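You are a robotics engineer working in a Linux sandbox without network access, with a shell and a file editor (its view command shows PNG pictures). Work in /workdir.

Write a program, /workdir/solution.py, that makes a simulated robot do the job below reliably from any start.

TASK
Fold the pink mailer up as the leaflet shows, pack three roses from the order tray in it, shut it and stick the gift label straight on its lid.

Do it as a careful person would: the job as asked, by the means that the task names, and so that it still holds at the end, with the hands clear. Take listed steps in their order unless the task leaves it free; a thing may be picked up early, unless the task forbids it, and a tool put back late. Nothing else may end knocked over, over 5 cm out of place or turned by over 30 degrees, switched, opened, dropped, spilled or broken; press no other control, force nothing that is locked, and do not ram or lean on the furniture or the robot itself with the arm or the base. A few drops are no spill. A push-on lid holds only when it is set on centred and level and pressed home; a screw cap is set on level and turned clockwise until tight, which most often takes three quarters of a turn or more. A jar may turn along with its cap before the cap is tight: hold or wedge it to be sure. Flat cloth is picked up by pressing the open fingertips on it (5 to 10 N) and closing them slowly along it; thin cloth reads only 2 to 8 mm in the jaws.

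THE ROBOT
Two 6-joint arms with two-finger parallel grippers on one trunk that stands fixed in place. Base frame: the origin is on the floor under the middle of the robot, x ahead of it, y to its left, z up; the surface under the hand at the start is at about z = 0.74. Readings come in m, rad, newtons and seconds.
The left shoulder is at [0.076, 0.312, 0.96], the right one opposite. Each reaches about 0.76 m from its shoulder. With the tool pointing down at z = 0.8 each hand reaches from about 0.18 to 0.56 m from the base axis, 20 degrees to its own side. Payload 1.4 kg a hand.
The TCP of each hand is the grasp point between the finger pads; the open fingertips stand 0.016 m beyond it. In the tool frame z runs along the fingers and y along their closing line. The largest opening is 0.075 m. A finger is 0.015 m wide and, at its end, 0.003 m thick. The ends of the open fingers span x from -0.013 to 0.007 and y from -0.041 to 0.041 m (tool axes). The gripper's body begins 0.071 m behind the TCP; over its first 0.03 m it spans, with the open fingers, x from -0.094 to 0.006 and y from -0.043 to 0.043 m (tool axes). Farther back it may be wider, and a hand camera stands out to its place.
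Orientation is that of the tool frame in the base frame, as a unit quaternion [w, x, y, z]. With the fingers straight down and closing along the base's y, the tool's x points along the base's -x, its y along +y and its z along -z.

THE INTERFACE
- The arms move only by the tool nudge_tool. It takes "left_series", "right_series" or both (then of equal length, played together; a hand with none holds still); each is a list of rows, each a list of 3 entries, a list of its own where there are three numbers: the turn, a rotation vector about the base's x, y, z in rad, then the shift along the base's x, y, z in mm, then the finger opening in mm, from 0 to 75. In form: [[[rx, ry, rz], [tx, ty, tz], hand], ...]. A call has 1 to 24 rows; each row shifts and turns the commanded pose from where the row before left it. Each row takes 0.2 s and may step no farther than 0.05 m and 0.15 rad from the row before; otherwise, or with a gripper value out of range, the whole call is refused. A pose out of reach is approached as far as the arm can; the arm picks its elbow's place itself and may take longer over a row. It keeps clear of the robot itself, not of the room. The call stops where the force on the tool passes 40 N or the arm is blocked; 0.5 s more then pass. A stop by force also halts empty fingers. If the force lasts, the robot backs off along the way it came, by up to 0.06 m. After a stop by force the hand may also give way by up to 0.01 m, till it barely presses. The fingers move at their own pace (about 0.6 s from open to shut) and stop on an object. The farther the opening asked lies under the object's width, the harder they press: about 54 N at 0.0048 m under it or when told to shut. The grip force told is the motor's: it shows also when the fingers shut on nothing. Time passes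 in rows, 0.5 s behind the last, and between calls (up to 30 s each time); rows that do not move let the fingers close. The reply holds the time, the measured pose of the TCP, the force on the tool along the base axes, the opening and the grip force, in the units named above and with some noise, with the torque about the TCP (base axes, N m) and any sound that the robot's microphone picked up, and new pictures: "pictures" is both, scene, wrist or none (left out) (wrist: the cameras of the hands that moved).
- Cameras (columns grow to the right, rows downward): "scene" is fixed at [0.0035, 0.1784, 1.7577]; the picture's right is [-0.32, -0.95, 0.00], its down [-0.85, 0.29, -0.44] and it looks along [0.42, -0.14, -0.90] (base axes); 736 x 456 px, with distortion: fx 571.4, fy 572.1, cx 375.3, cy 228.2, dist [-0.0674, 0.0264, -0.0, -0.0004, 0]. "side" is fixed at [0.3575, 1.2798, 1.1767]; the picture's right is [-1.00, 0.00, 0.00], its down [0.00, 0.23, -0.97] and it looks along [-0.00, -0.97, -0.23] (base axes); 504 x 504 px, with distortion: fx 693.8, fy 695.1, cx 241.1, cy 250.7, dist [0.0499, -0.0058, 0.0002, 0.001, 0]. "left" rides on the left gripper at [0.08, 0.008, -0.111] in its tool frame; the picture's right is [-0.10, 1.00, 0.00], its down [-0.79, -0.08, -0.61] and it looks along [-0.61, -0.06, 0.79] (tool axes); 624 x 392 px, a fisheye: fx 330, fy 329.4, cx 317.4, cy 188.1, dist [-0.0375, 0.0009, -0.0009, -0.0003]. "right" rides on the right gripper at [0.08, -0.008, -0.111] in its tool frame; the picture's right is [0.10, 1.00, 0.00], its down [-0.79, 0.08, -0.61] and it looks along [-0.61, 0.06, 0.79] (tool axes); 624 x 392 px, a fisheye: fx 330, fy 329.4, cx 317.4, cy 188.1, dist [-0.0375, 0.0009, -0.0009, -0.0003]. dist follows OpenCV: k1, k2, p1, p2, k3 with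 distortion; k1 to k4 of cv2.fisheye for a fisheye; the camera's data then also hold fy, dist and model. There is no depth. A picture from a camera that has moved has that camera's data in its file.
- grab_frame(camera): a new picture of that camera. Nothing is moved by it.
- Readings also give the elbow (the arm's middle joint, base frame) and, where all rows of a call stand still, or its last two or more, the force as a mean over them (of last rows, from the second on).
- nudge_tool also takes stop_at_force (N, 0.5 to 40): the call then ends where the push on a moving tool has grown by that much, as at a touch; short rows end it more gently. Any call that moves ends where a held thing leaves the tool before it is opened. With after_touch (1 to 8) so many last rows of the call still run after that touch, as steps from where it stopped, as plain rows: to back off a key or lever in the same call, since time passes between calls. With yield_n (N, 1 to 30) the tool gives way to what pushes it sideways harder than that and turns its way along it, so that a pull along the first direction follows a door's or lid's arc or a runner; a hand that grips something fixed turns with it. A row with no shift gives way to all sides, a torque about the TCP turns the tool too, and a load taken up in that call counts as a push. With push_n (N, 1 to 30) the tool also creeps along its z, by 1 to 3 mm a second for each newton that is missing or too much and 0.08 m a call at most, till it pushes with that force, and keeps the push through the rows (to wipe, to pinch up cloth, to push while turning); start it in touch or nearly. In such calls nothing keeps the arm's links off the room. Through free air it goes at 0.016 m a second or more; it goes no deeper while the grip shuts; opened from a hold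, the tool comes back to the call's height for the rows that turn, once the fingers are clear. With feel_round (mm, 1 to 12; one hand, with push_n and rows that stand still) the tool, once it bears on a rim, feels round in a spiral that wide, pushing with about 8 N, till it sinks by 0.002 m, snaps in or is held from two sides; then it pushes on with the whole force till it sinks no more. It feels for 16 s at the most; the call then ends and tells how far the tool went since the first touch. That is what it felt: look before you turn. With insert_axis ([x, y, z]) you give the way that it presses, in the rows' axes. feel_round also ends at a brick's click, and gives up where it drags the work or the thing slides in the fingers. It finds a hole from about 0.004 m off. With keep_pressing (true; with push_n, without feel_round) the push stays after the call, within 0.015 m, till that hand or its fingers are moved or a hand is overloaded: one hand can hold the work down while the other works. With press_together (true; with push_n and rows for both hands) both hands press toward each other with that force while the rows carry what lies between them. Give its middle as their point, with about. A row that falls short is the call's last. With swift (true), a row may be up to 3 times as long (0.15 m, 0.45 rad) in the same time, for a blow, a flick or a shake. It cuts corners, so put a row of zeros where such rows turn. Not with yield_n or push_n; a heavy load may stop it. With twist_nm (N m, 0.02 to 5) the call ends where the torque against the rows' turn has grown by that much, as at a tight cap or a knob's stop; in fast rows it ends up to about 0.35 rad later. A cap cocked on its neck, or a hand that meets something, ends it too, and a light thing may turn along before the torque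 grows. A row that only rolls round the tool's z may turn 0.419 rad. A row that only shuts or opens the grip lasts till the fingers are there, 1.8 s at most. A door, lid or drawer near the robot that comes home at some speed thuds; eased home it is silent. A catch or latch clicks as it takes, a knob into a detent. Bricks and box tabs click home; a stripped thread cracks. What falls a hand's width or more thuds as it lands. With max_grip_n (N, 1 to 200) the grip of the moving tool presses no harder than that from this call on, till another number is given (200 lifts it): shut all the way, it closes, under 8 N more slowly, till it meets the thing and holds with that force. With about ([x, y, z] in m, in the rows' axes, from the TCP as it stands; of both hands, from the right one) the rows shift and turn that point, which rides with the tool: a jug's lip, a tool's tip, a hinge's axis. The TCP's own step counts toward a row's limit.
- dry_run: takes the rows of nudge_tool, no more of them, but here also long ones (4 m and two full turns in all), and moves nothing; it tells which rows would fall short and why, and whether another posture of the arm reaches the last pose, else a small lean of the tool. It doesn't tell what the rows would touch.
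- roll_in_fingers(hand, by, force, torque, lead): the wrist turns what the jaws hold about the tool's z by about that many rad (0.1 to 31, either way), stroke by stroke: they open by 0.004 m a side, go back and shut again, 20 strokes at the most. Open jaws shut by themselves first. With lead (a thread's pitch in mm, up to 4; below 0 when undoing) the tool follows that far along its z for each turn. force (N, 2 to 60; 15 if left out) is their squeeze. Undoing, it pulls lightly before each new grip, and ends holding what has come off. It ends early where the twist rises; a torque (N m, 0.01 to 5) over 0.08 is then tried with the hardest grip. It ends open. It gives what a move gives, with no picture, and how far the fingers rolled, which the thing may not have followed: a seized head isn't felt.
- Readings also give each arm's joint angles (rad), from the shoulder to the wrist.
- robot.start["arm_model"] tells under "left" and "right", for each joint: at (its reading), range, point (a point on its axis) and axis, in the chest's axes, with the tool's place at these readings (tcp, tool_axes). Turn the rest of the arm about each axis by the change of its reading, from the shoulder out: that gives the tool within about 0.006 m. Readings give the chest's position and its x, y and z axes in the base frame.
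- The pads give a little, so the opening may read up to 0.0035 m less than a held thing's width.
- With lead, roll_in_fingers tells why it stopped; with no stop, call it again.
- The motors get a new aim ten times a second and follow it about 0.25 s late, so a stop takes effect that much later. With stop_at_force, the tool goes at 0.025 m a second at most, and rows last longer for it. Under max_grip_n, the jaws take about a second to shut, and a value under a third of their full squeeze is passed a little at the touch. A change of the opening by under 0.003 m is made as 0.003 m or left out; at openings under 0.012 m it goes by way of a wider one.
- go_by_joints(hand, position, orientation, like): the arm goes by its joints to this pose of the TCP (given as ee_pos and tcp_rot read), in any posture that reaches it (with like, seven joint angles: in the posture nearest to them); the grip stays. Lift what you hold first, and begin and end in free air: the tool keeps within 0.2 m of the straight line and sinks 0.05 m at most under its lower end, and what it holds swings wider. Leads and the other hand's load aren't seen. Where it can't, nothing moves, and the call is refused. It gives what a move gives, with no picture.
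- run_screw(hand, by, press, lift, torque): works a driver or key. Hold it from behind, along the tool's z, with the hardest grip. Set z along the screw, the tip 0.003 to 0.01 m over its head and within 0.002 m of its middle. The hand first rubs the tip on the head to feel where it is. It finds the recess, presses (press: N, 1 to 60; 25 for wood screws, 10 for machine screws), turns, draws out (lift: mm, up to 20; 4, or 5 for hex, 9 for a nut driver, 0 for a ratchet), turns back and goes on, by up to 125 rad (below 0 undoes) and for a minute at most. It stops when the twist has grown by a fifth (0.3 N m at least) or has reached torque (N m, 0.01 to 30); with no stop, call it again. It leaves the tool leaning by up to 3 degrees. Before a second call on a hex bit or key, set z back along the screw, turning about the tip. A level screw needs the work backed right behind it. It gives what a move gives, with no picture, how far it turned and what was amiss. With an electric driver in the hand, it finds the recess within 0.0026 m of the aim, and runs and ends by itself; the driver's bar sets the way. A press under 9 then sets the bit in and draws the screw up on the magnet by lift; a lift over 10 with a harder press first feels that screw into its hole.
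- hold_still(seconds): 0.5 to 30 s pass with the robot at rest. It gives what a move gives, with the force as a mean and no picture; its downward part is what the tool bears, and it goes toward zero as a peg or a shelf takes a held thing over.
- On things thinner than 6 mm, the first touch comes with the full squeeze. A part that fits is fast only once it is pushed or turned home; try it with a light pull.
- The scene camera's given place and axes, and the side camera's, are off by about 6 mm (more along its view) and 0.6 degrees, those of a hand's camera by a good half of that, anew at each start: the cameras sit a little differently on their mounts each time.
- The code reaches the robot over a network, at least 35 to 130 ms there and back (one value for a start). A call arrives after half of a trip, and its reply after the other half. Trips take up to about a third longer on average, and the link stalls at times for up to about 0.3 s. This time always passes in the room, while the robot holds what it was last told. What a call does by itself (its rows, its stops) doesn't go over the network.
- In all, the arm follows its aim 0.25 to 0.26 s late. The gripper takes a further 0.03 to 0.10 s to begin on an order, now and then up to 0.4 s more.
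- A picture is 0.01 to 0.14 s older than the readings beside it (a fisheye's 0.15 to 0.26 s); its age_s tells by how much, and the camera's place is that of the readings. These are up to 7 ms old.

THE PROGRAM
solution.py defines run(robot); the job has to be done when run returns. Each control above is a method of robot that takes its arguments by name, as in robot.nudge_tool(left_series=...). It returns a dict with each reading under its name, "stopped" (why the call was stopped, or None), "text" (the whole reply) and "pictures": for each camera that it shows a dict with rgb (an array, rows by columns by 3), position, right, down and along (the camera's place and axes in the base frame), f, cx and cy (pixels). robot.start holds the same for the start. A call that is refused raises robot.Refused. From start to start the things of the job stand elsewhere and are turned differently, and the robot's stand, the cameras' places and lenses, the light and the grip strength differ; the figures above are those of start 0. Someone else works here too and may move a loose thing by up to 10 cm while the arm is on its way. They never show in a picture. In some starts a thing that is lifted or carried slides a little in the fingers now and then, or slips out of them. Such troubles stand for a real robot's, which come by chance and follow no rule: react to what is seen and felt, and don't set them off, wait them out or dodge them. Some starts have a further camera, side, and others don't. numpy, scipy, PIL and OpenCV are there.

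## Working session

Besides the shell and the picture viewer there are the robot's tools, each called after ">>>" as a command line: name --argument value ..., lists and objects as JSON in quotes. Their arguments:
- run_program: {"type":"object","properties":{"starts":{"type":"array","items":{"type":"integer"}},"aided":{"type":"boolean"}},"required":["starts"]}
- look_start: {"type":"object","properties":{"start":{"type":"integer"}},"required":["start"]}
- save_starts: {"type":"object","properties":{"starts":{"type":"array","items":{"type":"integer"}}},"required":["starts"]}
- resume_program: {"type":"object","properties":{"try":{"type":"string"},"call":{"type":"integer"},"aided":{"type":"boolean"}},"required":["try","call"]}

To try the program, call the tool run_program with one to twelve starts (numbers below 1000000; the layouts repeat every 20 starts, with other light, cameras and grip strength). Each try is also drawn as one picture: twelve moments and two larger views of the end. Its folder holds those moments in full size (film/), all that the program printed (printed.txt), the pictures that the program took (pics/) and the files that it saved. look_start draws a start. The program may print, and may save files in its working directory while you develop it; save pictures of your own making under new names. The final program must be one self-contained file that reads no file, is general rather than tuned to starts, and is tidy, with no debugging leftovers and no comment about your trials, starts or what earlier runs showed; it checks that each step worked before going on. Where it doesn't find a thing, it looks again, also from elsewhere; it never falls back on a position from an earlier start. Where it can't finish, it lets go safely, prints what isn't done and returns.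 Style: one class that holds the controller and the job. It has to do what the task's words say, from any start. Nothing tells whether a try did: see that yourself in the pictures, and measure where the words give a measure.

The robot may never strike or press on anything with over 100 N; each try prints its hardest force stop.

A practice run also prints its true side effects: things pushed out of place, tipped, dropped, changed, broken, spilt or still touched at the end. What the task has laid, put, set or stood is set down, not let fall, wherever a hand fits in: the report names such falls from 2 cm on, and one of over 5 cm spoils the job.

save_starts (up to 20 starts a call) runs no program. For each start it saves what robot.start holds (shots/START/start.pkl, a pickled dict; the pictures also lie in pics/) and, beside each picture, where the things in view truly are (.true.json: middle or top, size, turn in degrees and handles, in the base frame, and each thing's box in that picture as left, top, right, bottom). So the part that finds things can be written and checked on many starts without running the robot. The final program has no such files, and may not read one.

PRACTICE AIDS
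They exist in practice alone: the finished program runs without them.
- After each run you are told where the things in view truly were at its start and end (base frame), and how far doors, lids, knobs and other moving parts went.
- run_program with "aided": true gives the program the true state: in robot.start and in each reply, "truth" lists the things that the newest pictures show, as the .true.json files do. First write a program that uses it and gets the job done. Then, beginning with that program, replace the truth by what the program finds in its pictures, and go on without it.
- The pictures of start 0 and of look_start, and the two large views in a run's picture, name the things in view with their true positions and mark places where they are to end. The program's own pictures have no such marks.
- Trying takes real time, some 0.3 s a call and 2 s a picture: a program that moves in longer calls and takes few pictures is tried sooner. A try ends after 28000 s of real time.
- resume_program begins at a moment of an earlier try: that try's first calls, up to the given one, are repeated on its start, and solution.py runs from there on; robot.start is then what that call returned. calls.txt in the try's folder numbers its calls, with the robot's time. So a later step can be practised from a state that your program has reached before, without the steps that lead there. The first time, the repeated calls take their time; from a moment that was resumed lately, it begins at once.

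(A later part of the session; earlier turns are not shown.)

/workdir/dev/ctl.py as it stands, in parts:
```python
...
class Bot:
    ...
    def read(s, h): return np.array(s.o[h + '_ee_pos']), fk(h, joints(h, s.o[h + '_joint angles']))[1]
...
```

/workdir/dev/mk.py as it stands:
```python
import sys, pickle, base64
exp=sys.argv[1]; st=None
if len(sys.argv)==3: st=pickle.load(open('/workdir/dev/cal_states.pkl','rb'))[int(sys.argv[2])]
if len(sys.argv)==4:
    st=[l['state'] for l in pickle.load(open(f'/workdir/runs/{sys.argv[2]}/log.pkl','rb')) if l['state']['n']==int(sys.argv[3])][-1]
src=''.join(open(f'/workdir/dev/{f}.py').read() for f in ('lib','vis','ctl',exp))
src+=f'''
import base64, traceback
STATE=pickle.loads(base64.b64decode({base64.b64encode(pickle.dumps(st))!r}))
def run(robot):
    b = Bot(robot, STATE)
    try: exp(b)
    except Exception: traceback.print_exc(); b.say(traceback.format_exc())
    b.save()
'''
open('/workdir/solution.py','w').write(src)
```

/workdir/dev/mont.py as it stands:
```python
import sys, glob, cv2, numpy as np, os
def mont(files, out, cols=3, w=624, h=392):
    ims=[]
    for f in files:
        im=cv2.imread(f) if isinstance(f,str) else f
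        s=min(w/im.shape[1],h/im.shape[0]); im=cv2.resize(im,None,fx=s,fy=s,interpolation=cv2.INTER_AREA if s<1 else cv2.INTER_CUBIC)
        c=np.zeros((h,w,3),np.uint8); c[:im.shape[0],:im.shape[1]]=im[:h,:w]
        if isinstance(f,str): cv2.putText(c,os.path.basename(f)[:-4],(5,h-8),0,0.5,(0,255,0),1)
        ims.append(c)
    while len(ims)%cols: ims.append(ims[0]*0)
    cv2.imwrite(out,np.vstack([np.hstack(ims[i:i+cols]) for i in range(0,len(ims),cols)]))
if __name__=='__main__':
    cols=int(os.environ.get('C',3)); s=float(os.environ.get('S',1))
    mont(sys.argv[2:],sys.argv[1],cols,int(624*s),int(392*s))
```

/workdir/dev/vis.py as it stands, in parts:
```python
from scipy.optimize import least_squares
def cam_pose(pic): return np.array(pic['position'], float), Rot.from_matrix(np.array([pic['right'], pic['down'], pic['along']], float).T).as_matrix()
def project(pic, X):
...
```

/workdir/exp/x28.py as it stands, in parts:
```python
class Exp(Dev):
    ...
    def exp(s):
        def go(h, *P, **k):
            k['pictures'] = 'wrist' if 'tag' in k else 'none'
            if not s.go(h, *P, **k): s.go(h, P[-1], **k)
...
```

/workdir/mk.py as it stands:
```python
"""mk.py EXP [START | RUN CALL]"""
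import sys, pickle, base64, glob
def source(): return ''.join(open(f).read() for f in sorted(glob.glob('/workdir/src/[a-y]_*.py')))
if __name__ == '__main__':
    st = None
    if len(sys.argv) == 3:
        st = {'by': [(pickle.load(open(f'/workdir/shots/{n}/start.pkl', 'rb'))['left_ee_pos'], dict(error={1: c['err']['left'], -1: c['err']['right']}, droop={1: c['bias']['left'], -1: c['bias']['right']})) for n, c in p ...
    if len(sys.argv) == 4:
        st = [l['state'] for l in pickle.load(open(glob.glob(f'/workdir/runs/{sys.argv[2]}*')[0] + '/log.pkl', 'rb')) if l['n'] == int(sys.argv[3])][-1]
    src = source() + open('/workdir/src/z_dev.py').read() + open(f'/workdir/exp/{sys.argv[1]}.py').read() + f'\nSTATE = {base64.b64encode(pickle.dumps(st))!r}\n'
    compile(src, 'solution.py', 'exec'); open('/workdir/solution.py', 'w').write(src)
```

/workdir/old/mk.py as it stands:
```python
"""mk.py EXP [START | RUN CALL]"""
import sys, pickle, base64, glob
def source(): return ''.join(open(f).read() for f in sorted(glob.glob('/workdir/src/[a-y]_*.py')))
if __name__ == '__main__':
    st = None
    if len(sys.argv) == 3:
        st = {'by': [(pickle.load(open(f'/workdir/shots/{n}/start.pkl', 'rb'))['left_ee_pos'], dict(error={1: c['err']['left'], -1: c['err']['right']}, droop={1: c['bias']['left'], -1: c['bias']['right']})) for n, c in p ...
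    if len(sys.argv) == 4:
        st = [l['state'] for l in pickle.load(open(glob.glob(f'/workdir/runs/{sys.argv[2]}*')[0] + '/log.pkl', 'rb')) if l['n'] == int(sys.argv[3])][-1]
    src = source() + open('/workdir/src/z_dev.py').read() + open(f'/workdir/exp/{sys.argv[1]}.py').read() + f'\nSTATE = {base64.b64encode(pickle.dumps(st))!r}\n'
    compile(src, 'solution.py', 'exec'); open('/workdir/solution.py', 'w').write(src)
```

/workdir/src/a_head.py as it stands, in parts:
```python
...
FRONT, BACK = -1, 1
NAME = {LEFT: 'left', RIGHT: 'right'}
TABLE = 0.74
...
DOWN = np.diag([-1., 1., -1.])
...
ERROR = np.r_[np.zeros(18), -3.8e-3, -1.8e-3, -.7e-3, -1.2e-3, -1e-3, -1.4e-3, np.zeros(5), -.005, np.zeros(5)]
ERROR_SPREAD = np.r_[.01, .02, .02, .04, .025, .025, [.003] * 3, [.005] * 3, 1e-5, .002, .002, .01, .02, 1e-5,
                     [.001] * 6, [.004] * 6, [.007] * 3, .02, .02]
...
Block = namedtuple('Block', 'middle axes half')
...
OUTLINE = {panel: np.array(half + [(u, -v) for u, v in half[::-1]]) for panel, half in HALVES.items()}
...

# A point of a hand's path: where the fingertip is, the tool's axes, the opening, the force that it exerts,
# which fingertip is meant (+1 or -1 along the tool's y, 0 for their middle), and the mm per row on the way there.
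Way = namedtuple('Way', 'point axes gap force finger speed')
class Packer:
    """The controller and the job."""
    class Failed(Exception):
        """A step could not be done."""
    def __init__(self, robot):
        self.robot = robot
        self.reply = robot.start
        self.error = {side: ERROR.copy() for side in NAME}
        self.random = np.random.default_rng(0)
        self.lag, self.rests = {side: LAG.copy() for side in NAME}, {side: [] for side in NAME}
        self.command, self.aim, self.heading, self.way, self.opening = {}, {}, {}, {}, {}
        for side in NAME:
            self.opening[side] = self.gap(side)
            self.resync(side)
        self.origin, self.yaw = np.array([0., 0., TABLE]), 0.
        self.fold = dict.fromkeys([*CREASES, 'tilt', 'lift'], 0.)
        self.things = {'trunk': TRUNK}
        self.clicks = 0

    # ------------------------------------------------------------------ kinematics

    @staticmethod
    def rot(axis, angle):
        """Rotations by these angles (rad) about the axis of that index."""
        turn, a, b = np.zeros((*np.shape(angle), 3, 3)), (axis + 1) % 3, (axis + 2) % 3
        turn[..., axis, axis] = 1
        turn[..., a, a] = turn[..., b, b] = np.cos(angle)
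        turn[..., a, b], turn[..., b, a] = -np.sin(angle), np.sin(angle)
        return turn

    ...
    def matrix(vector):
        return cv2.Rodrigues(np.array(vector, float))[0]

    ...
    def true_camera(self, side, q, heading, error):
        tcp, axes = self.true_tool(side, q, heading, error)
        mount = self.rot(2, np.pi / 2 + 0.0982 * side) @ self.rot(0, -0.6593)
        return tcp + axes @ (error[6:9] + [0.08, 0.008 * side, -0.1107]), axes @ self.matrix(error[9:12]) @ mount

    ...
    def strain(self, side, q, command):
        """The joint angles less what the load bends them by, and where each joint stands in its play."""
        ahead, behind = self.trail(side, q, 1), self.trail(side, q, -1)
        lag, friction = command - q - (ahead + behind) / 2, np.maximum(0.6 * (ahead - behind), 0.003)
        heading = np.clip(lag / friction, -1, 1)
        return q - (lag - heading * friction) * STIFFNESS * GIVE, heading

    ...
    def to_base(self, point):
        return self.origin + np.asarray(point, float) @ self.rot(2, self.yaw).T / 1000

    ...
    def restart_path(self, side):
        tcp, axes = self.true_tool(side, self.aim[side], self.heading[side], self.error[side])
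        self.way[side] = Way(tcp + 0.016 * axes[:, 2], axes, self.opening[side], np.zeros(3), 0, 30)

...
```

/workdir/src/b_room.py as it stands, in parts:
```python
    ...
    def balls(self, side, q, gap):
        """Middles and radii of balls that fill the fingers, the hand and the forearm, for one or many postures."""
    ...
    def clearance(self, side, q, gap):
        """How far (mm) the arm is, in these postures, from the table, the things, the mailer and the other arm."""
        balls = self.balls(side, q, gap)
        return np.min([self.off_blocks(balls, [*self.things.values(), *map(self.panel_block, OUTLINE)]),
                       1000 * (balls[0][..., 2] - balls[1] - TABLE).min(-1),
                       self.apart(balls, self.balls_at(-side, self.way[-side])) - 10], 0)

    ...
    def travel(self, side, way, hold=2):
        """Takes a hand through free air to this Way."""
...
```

View /workdir/tmp/a.png

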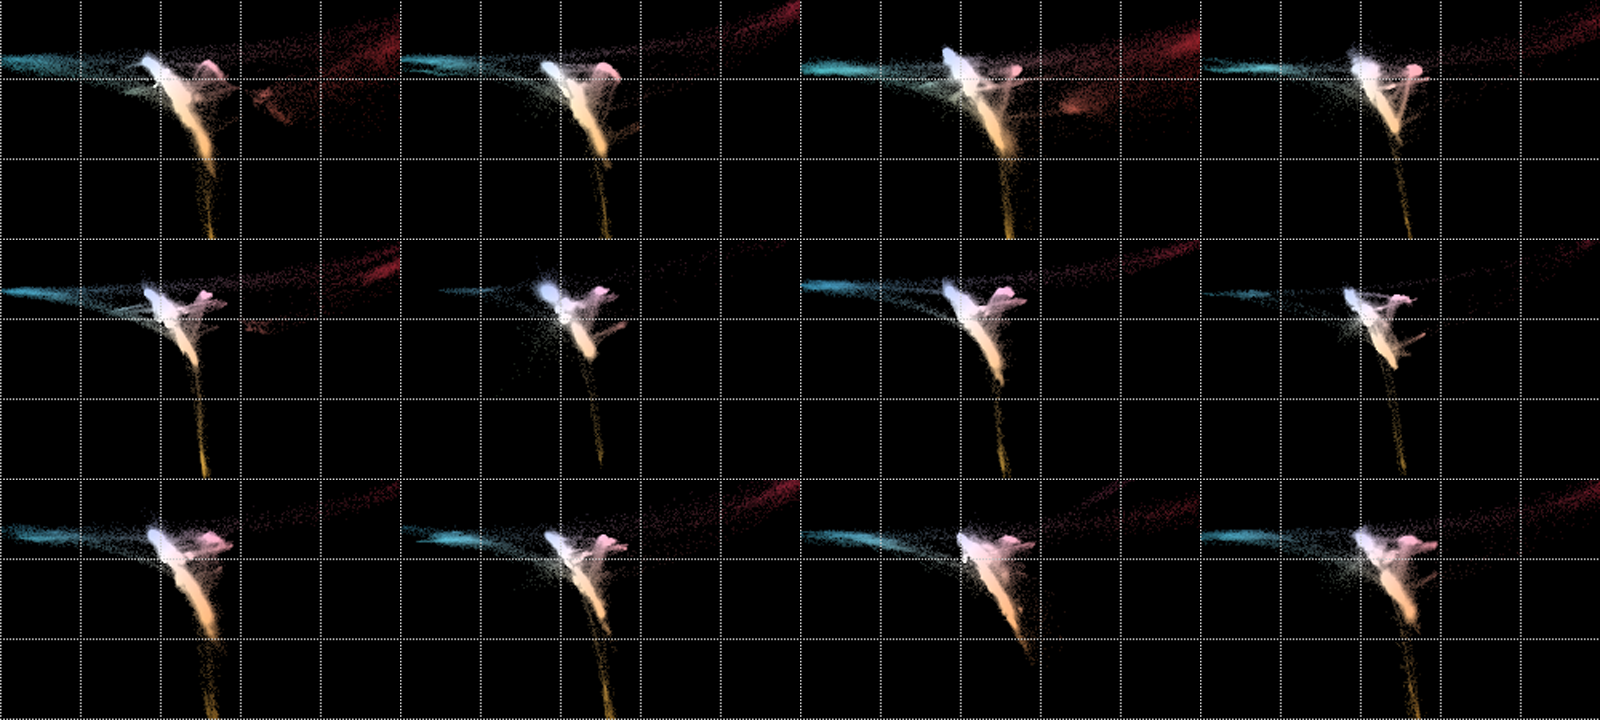

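```bash
cd /workdir && python3 - <<'E'
s = open('src/a_head.py').read()
s = s.replace("""# A point of a hand's path""", """# The left half of the flat blank's rim, and the sides of the slots in it, each with the card on its right.
RIM = [[(-110.7, 11), (-110.7, 85), (-109, 85), (-107, 110), (-92, 134.5), (-60, 134.5), (-55, 134.5), (-55, 145.3),
        (-51, 145.3), (-51, 152), (-48.5, 207), (48.5, 207), (51, 152), (51, 145.3), (55, 145.3), (55, 134.5),
        (60, 134.5), (92, 134.5), (107, 110), (109, 85), (114, 82), (121, 96), (136, 111), (158, 125), (192, 125),
        (207, 78), (215.5, 77.5), (215.5, 73), (247, 72), (256, 69), (263, 62), (266.5, 52), (266.5, 0)],
       [(17, 79.2), (39, 79.2)], [(39, 83.8), (17, 83.8)], [(-39, 79.2), (-17, 79.2)], [(-17, 83.8), (-39, 83.8)]]
LABEL_HEIGHT = 0.075

# A picture with its camera's data, and where that camera truly is.
View = namedtuple('View', 'picture position axes')
# A point of a hand's path""")
s = s.replace("        self.clicks = 0\n", "        self.clicks = 0\n        self.scene_camera = self.label = None\n        self.roses = []\n")
open('src/a_head.py', 'w').write(s)
E
cat > src/c_see.py <<'E'

    # ------------------------------------------------------------------ pictures

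    def scene_view(self):
        picture = self.robot.grab_frame(camera='scene')['pictures']['scene']
        given = picture['position'], np.transpose([picture['right'], picture['down'], picture['along']])
        return View(picture, *(self.scene_camera or given))

    def hand_view(self, side):
        self.reply = self.robot.grab_frame(camera=NAME[side])
        return View(self.reply['pictures'][NAME[side]],
                    *self.true_camera(side, *self.strain(side, *self.reading(side)), self.error[side]))

    @staticmethod
    def project(view, points):
        picture, d = view.picture, view.picture['dist']
        x, y, z = np.moveaxis((points - view.position) @ view.axes, -1, 0)
        if picture['model'] == 'fisheye':
            r = np.hypot(x, y) + 1e-12
            angle = np.arctan2(r, z)
            scale = angle * np.polyval([*d[3::-1], 1], np.minimum(angle, 1.5) ** 2) / r
            x, y = x * scale, y * scale
        else:
            x, y = x / z, y / z
            r2 = x * x + y * y
            scale = np.polyval([d[4], d[1], d[0], 1], r2) + 2 * (d[2] * y + d[3] * x)
            x, y = x * scale + d[3] * r2, y * scale + d[2] * r2
        return np.stack([picture['f'] * x + picture['cx'], picture['fy'] * y + picture['cy']], -1)

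    @staticmethod
    def colours(view, pixels):
        """The picture's colours at a grid of pixels; black outside it."""
        return cv2.remap(view.picture['rgb'].astype(np.float32), pixels.astype(np.float32), None, cv2.INTER_LINEAR)

    @staticmethod
    def tints(rgb):
        """Where colours are those of the card, the roses, the tray, or grey, and how bright they are."""
        r, g, b = np.moveaxis(np.log(rgb + np.float32(4)), -1, 0)
        flush = r - g + 0.65 * (b - g)
        return {'pink': (flush > 0.19) & (r - g > 0.14) & (r - g < 0.75) & (b - g > -0.08), 'red': flush > 0.85,
                'teal': (r - g < -0.4) & (g > 3), 'grey': (np.abs(flush) < 0.19) & (r - b < 0.3), 'bright': b}

    def from_above(self, view, height, middle=(0.55, 0), half=(0.45, 0.75), step=0.004):
        """A grid on the level plane at this height over the table, and the tints seen there."""
        x, y = np.meshgrid(*(np.arange(-h, h, step) + m for m, h in zip(middle, half)))
        points = np.dstack([x, y, 0 * x + TABLE + height])
        return points, self.tints(self.colours(view, self.project(view, points)))

    def match(self, plan, pattern, yaws):
        """The score, place and yaw at which a pattern fits a view from above best.

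        The pattern lists a tint, a weight and outlines (mm); each entry adds the tint's weighted mean within them.
        """
        points, tints = plan
        step, best = 1000 * (points[0, 1, 0] - points[0, 0, 0]), (-np.inf,)
        size = int(max(np.linalg.norm(np.vstack(outlines), axis=1).max() for _, _, outlines in pattern) / step) + 2
        for yaw in np.radians(yaws):
            kernels = dict.fromkeys((tint for tint, _, _ in pattern), 0)
            for tint, weight, outlines in pattern:
                mask = np.zeros((2 * size + 1,) * 2, np.float32)
                for outline in outlines:
                    cv2.fillPoly(mask, [np.int32(16 * (outline @ self.rot(2, yaw)[:2, :2].T / step + size))], 1, shift=4)
                kernels[tint] = kernels[tint] + weight * mask / mask.sum()
            score = sum(cv2.filter2D(np.float32(tints[tint]), -1, kernel, borderType=cv2.BORDER_REPLICATE)
                        for tint, kernel in kernels.items())
            if score.max() > best[0]:
                best = score.max(), points.reshape(-1, 3)[score.argmax()], yaw
        return best

    @staticmethod
    def oblong(front, back, half_width, middle=0):
        return np.array([(front, -half_width), (back, -half_width), (back, half_width), (front, half_width)]) + [0, middle]

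    # ------------------------------------------------------------------ finding things

    def find_blank(self, view):
        """Finds the flat blank by its shape."""
        card = list(OUTLINE.values())
        pattern = [('pink', 2.9, card), ('pink', -2.85, [(outline - [50, 0]) * 1.22 + [50, 0] for outline in card])]
        score, place, yaw = self.match(self.from_above(view, 0), pattern, range(-180, 180, 3))
        return (place, yaw) if score > 0.45 else None

    def find_leaflet(self, view):
        """Finds the leaflet's foot; all that is behind its leaning face counts as taken."""
        page, wood = [self.oblong(0, 25, 200)], [self.oblong(-16, 0, 200), *(self.oblong(-16, 25, 20, v) for v in (240, -240))]
        pattern = [('bright', 1, page), ('bright', -1, wood), ('grey', 1, page), ('grey', -2, wood)]
        score, place, yaw = self.match(self.from_above(view, 0, self.origin[:2] + [0.3, 0], (0.3, 0.55)), pattern,
                                       range(-45, 46, 2))
        if score > 0.7:
            axes = self.rot(2, yaw) @ self.rot(1, 0.35)
            self.things['leaflet'] = Block(place + axes @ [0.1, 0, 0.3], axes, np.array([0.1, 0.215, 0.3]))
        return score > 0.7

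    def find_tray(self, view):
        pattern = [('teal', 2, [self.oblong(-80, 80, 110)]), ('teal', -1.5, [self.oblong(-100, 100, 130)])]
        score, place, yaw = self.match(self.from_above(view, 0.01, (0.45, 0), (0.35, 0.7)), pattern, range(0, 180, 3))
        if score > 0.4:
            self.things['tray'] = Block(place - [0, 0, 0.01], self.rot(2, yaw), np.array([0.08, 0.11, 0.014]))
        return score > 0.4

    def find_roses(self, view, middle, half):
        """The places on the table of all that looks like a rose within a square."""
        points, tints = self.from_above(view, 0.035, middle[:2], (half, half), 0.0015)
        red = cv2.morphologyEx(np.uint8(tints['red']), cv2.MORPH_CLOSE, np.ones((5, 5), np.uint8))
        depth = cv2.GaussianBlur(1.5 * cv2.distanceTransform(red, cv2.DIST_L2, 5), (0, 0), 3)
        places = []
        while depth.max() > 9:
            places.append(points.reshape(-1, 3)[depth.argmax()] - [0, 0, 0.035])
            depth[np.linalg.norm((points - places[-1])[..., :2], axis=2) < 0.034] = 0
        return places

    def find_label(self, view, middle=(0.5, 0), half=(0.3, 0.7), step=0.003, yaws=range(-180, 180, 5)):
        """Finds the bright label that stands out over the edge of the dark feeder."""
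        label, top = [self.oblong(-37, 37, 25)], [self.oblong(42, 100, 55), *(self.oblong(0, 42, 12, v) for v in (42, -42))]
        round_it = [self.oblong(-55, -41, 42), *(self.oblong(-41, -18, 7, v) for v in (35, -35))]
        pattern = [('bright', 1, label), ('bright', -0.5, top), ('bright', -0.5, round_it), ('grey', 1, top),
                   ('grey', -0.5, [self.oblong(-90, -60, 90)])]
        score, place, yaw = self.match(self.from_above(view, LABEL_HEIGHT, middle[:2], half, step), pattern, yaws)
        if score > 1.4:
            self.label, axes = (place, yaw), self.rot(2, yaw)
            self.things['feeder'] = Block(place + axes @ [0.045, 0, -LABEL_HEIGHT], axes, np.array([0.06, 0.06, 0.076]))
            self.things['label'] = Block(place, axes, np.array([0.038, 0.025, 0.004]))
        self.last_score = score
        return score > 1.4

    def survey(self, view):
        """Notes where the things round the mailer stand; tells whether all of them were seen."""
        found = [self.find_leaflet(view), self.find_label(view), self.find_tray(view)]
        if found[2]:
            self.note_roses(self.find_roses(view, self.things['tray'].middle, 0.14))
        return all(found)

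    def note_roses(self, places):
        self.roses = places
        self.things = {name: block for name, block in self.things.items() if not name.startswith('rose')}
        for number, place in enumerate(places):
            self.things[f'rose {number}'] = Block(place, np.eye(3), np.array([0.022, 0.022, 0.056]))

    # ------------------------------------------------------------------ calibration on the flat blank

    def rim_points(self):
        """Points along the flat blank's rim, and the way that it runs there with the card on its right."""
        points, ways = [], []
        for line in RIM:
            for a, b in np.stack([line[:-1], line[1:]], 1):
                length = np.linalg.norm(b - a)
                for share in np.linspace(3, length - 3, int(length / 4) * (length > 7)) / length:
                    points += [(*(a + share * (b - a)) * [1, side], 2.5) for side in NAME]
                    ways += [(*(b - a) / length * [side, 1], 0) for side in NAME]
        return self.to_base(points), ways @ self.rot(2, self.yaw).T

    def find_rim(self, view, pixels, outward, reach):
        """Where pink turns to wood on lines across the rim, and whether it does."""
        along = np.arange(-reach - 3, reach + 3.01, 0.5)
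        rgb = self.colours(view, pixels[:, None] + outward[:, None] * along[:, None])
        flush, light = rgb @ [1, -2, 1], rgb.sum(-1) + 20
        drop = sum(flush[:, k:k - 12] - flush[:, k + 4:k - 8] for k in (3, 4, 5)) / 3
        inside = flush[:, :-12] / light[:, :-12]
        score = drop / light[:, :-12] * ((inside > 0.08) & (inside < 0.35) & (light[:, 12:] > 0.33 * light[:, :-12]))
        at = np.clip(np.argmax(score * (1 - 0.3 * np.abs(along[6:-6]) / reach), 1), 1, score.shape[1] - 2)
        each = np.arange(len(pixels))
        before, peak, after = drop[each, at - 1], drop[each, at], drop[each, at + 1]
        offset = along[at + 6] + 0.5 * np.clip(0.5 * (before - after) / np.minimum(before - 2 * peak + after, -1e-6), -1, 1)
        return pixels + outward * offset[:, None], score[each, at] > 0.035

    def place_camera(self, view, reaches, spread=(1, 1)):
        """The View with its camera put where the blank's rim fits the picture, or None."""
        points, ways = self.rim_points()
        change = np.zeros(6)

        def moved(change):
            return View(view.picture, view.position + change[:3], self.matrix(change[3:]) @ view.axes)

        def misses(change):
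            pixels = np.sum((self.project(moved(change), points[seen]) - found[seen]) * outward[seen], 1)
            return np.r_[pixels, change / np.repeat(spread, 3)]
        for reach in reaches:
            pixels = self.project(moved(change), points)
            outward = (self.project(moved(change), points + 1e-4 * ways) - pixels)[:, ::-1] * [1, -1]
            outward /= np.linalg.norm(outward, axis=1)[:, None]
            found, seen = self.find_rim(view, pixels, outward, reach)
            if view.picture['model'] == 'fisheye':
                across, down = (found - [view.picture['cx'], view.picture['cy']]).T
                seen &= (np.abs(across) > 46 + 0.7 * down) & (down < 112)
            fit = least_squares(misses, change, loss='cauchy', f_scale=reach / 5, x_scale=[1, 1, 1, 4, 4, 4])
            change = fit.x
        return moved(change) if seen.sum() > 100 and np.median(np.abs(fit.fun)) < 0.5 else None

    def sighting_ways(self, side, count=16):
        """Poses, as unlike as can be, from which the hand's camera sees the blank; in the order of a short tour."""
        spin, back, out, distance, u, v = self.random.uniform([-2.2, -0.6, -0.5, 0.2, -0.02, -0.05],
                                                              [2.2, 0.5, 0.9, 0.36, 0.06, 0.05], (3000, 6)).T
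        axes = self.rot(0, -side * out) @ self.rot(1, back) @ self.rot(2, spin) @ DOWN
        tcp = self.origin + np.c_[u, v, 0 * u] - axes @ [-0.3, 0, 0.95] * distance[:, None] - axes @ [0.08, 0, -0.111]
        q, spare = self.reach(side, tcp, axes)
        middles, radii = self.balls(side, q, 0)
        usable = np.flatnonzero((spare > 14) & (self.clearance(side, q, 0) > 55)
                                & ((middles[..., 2] - radii).min(1) > TABLE + 0.09))
        gaps = cdist(*[q[usable] * [2, 1.5, 1, 1, 1, 0.7]] * 2)
        chosen = [0]
        while len(chosen) < count:
            chosen.append(gaps[chosen].min(0).argmax())
        return [Way(tcp[k] + 0.016 * axes[k, :, 2], axes[k], 0, np.zeros(3), 0, 30)
                for k in sorted(usable[chosen], key=lambda k: q[k, 5])]

    def fit_errors(self, sights):
        """Fits both arms' errors and the blank's place to the pictures; tells whether they agree."""
        spread = np.r_[ERROR_SPREAD, ERROR_SPREAD, 0.015, 0.015, 0.03]
        for reaches in ((50, 40, 30, 20, 12, 6, 3, 3), (20, 12, 6, 3, 3)):
            placed = []
            for side, reading, picture in sights:
                joints = self.strain(side, *reading)
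                view = self.place_camera(View(picture, *self.true_camera(side, *joints, self.error[side])), reaches)
                if view:
                    placed.append((side, joints, view))

            def unpack(values):
                *errors, shift, yaw = np.split(values * spread, [len(ERROR), -3, -1])
                return dict(zip(NAME, ERROR + errors)), np.r_[shift, 0], yaw[0]

            def misses(values):
                errors, shift, yaw = unpack(values)
                turn, each = self.rot(2, yaw), []
                for side, joints, view in placed:
                    position, axes = self.true_camera(side, *joints, errors[side])
                    ahead = self.origin + shift + turn @ (view.position + 0.2 * view.axes[:, 2] - self.origin)
                    twist = axes @ (turn @ view.axes).T
                    each.append(np.r_[(position + 0.2 * axes[:, 2] - ahead) / 0.0004, twist[[2, 0, 1], [1, 2, 0]] / 0.00175])
                return np.r_[np.ravel(each), values]
            fit = least_squares(misses, np.zeros(len(spread)), max_nfev=4)
            fit = least_squares(misses, fit.x, loss='cauchy', f_scale=3, ftol=1e-3)
            self.error, shift, yaw = unpack(fit.x)
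            self.origin, self.yaw = self.origin + shift, self.yaw + yaw
        good = np.abs(fit.fun[:6 * len(placed)]).reshape(-1, 6).max(1) < 5
        self.last_score = (len(placed), good.sum(), np.std(fit.fun[:6 * len(placed)].reshape(-1, 6)[good]))
        return all(sum(ok for ok, each in zip(good, placed) if each[0] == side) >= 10 for side in NAME)

    def park(self, side):
        """Takes a hand up and out to its side, where it hides nothing from the scene camera."""
        self.travel(side, Way(np.array([0.25, 0.48 * side, TABLE + 0.22]), DOWN, 0, np.zeros(3), 0, 30))

    def calibrate(self):
        """Finds everything, and learns from pictures of the flat blank where the hands and the cameras truly are."""
        for side in NAME:
            self.park(side)
        view = self.scene_view()
        blank = self.find_blank(view)
        if not blank:
            raise self.Failed('the flat mailer is not found')
        self.origin, self.yaw = blank
        self.survey(view)
        sights = []
        for side in NAME:
            for way in self.sighting_ways(side):
                self.travel(side, way, hold=3)
                picture = self.hand_view(side).picture
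                sights.append((side, self.reading(side), picture))
            self.park(side)
        if not self.fit_errors(sights):
            raise self.Failed('the pictures of the flat mailer do not agree')
        for side in NAME:
            self.restart_path(side)
        view = self.place_camera(view, (12, 8, 5, 3, 2, 2), (0.008, 0.012))
        self.scene_camera = view and view[1:]
E
cat > off.py <<'E'
"""offline helpers: from off import *"""
import sys, pickle, json, glob, io, time
sys.path.insert(0, '/workdir'); sys.path.insert(0, '/workdir/dev')
import mk
from mont import mont
open('/workdir/tmp/whole.py', 'w').write(mk.source())
exec(compile(mk.source(), '/workdir/tmp/whole.py', 'exec'), globals())
np.set_printoptions(precision=1, suppress=True, linewidth=200)
class Fake:
    class Refused(Exception): pass
    def __init__(s, n): s.start = pickle.load(open(f'/workdir/shots/{n}/start.pkl', 'rb'))
    def grab_frame(s, camera): return s.start
def bot(x=.35, y=0, yaw=0, n=5):
    b = Packer(Fake(n)); b.origin = np.array([x, y, .74]); b.yaw = np.radians(yaw); return b
def setfold(b, **kw):
    for k in b.fold:
        n = k if isinstance(k, str) else k[0]
        if n == 'wall': n = 'front' if k[1] == FRONT else 'back'
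        if n in kw: b.fold[k] = kw[n]
def truth(n):
    T = {}
    for f in glob.glob(f'/workdir/shots/{n}/pics/*.true.json'):
        j = json.load(open(f)); j = j['things'] if isinstance(j, dict) else j
        for t in j: T[(t['name'], *np.round(t['centre'], 2)) if t['name'] == 'rose' else t['name']] = t
    return T
E
cat > tmp/t1.py <<'E'
from off import *
ims = []
for n in range(20):
    b = bot(n=n); v = b.scene_view(); T = truth(n); m = T['pink mailer']; t0 = time.time(); r = b.find_blank(v); o = f'{n} '
    b.origin = np.r_[m['centre'][:2], .74]
    if r: o += f"{1000 * (r[0] - m['centre'])[:2]} {np.degrees(r[1]) - m['yaw'] - 90:.0f} "
    ok = b.survey(v); l = T['gift label']
    if b.label: o += f"label {1000 * (b.label[0] - l['centre'])[:2]} {np.degrees(b.label[1]) - l['yaw'] - 90:.0f}"
    print(o, round(b.last_score, 2), len(b.roses), ok, round(time.time() - t0, 1))
    im = v.picture['rgb'][..., ::-1].copy()
    for k, t in b.things.items():
        c = np.array([[-1, -1, -1], [-1, 1, -1], [-1, 1, -.06], [-1, -1, -.06]] if k == 'leaflet' else [[1, 1, 1], [1, -1, 1], [-1, -1, 1], [-1, 1, 1]])
        if k != 'trunk': cv2.polylines(im, [np.int32(b.project(v, t.middle + c * t.half @ t.axes.T))], True, (0, 255, 0), 2)
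    ims.append(im)
mont(ims, 'tmp/a.png', 5, 368, 228)
E
./py tmp/t1.py
```

```text
Traceback (most recent call last):
  File "/workdir/tmp/t1.py", line 1, in <module>
    from off import *
  File "/workdir/off.py", line 4, in <module>
    import mk
  File "/workdir/dev/mk.py", line 2, in <module>
    exp=sys.argv[1]; st=None
        ~~~~~~~~^^^
IndexError: list index out of range
```

View /workdir/tmp/a.png

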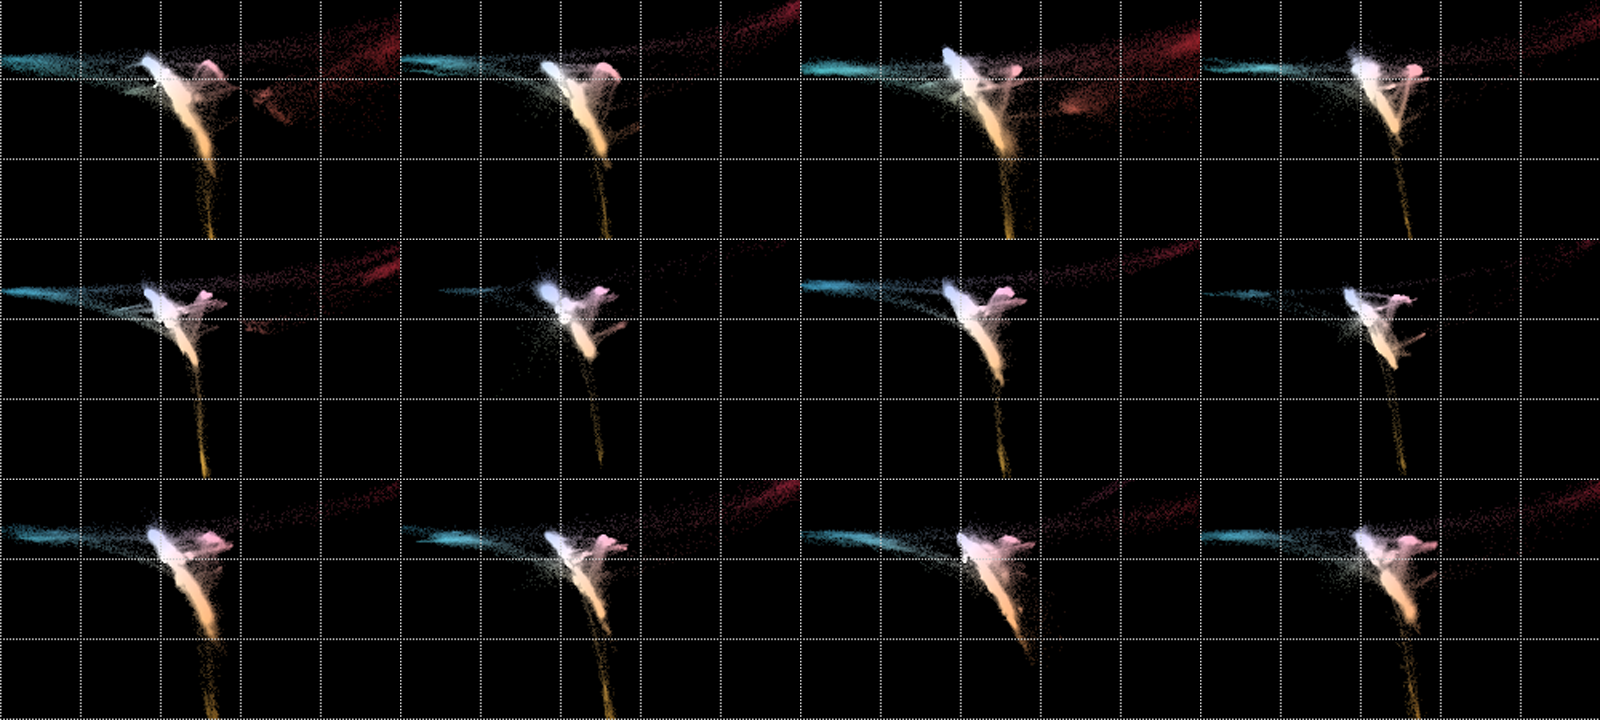

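```bash
cd /workdir && ls && ls src exp dev tmp old old/src && wc -l src/*.py && cat off.py && cat mk.py && cat py lg mo
```

```text
dev
exp
lg
mk.py
mo
off.py
old
opt.py
pics
py
runs
shots
solution.py
src
start0
tmp
dev:
cal_states.pkl
calib.py
ctl.py
e1.py
e2.py
e3.py
e4.py
e5.py
jerr.py
lib.py
lib0.py
mk.py
mont.py
vis.py

exp:
x1.py
x10.py
x11.py
x12.py
x13.py
x14.py
x15.py
x16.py
x17.py
x18.py
x19.py
x2.py
x20.py
x21.py
x22.py
x23.py
x24.py
x25.py
x26.py
x27.py
x28.py
x3.py
x4.py
x5.py
x6.py
x7.py
x8.py
x9.py

old:
exp
mk.py
off.py
opt.py
src

old/src:
a_head.py
b_room.py
f_fold.py
z_dev.py

src:
a_head.py
b_room.py
c_see.py
f_fold.py
z_dev.py

tmp:
a.png
avg.pkl
b.png
cal.pkl
cal.py
cal2.py
f_fold_old.py
geo.py
kp.py
m.py
rect.py
sc0.png
sc12.png
sc18.png
sc6.png
t.py
t1.py
tab.py
  387 src/a_head.py
  109 src/b_room.py
  264 src/c_see.py
  172 src/f_fold.py
   92 src/z_dev.py
 1024 total
"""offline helpers: from off import *"""
import sys, pickle, json, glob, io, time
sys.path.insert(0, '/workdir'); sys.path.insert(0, '/workdir/dev')
import mk
from mont import mont
open('/workdir/tmp/whole.py', 'w').write(mk.source())
exec(compile(mk.source(), '/workdir/tmp/whole.py', 'exec'), globals())
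np.set_printoptions(precision=1, suppress=True, linewidth=200)
class Fake:
    class Refused(Exception): pass
    def __init__(s, n): s.start = pickle.load(open(f'/workdir/shots/{n}/start.pkl', 'rb'))
    def grab_frame(s, camera): return s.start
def bot(x=.35, y=0, yaw=0, n=5):
    b = Packer(Fake(n)); b.origin = np.array([x, y, .74]); b.yaw = np.radians(yaw); return b
def setfold(b, **kw):
    for k in b.fold:
        n = k if isinstance(k, str) else k[0]
        if n == 'wall': n = 'front' if k[1] == FRONT else 'back'
        if n in kw: b.fold[k] = kw[n]
def truth(n):
    T = {}
    for f in glob.glob(f'/workdir/shots/{n}/pics/*.true.json'):
        j = json.load(open(f)); j = j['things'] if isinstance(j, dict) else j
        for t in j: T[(t['name'], *np.round(t['centre'], 2)) if t['name'] == 'rose' else t['name']] = t
    return T
"""mk.py EXP [START | RUN CALL]"""
import sys, pickle, base64, glob
def source(): return ''.join(open(f).read() for f in sorted(glob.glob('/workdir/src/[a-y]_*.py')))
if __name__ == '__main__':
    st = None
    if len(sys.argv) == 3:
        st = {'by': [(pickle.load(open(f'/workdir/shots/{n}/start.pkl', 'rb'))['left_ee_pos'], dict(error={1: c['err']['left'], -1: c['err']['right']}, droop={1: c['bias']['left'], -1: c['bias']['right']})) for n, c in pickle.load(open('/workdir/dev/cal_states.pkl', 'rb')).items()]}
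    if len(sys.argv) == 4:
        st = [l['state'] for l in pickle.load(open(glob.glob(f'/workdir/runs/{sys.argv[2]}*')[0] + '/log.pkl', 'rb')) if l['n'] == int(sys.argv[3])][-1]
    src = source() + open('/workdir/src/z_dev.py').read() + open(f'/workdir/exp/{sys.argv[1]}.py').read() + f'\nSTATE = {base64.b64encode(pickle.dumps(st))!r}\n'
    compile(src, 'solution.py', 'exec'); open('/workdir/solution.py', 'w').write(src)
#!/bin/bash
cd /workdir; PYTHONPATH=$PYTHONPATH:/workdir python3 "$@"
#!/bin/bash
for r in $(ls /workdir/runs | tail -${1:-1}); do echo $r; cut -c1-330 /workdir/runs/$r/log.txt | tail -${T:-999}; done
#!/bin/bash
# mo CAM N : montage of the last N pictures of a camera of the last run
d=/workdir/runs/$(ls /workdir/runs | tail -1); [ -n "$R" ] && d=$(ls -d /workdir/runs/$R*)
python3 - $1 $(ls $d/pics/*$1.png | tail -$2 | head -${H:-99}) <<'PY'
import sys, os, cv2; sys.path.insert(0, '/workdir/dev'); from mont import mont
s = float(os.environ.get('S', 0.7)); c = int(os.environ.get('C', 4))
if sys.argv[1] == 'side': mont([cv2.imread(f)[130:400, 70:430] for f in sys.argv[2:]], '/workdir/tmp/a.png', c, int(540 * s), int(405 * s))
else: mont(sys.argv[2:], '/workdir/tmp/a.png', c, int(624 * s), int(392 * s))
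PY
```

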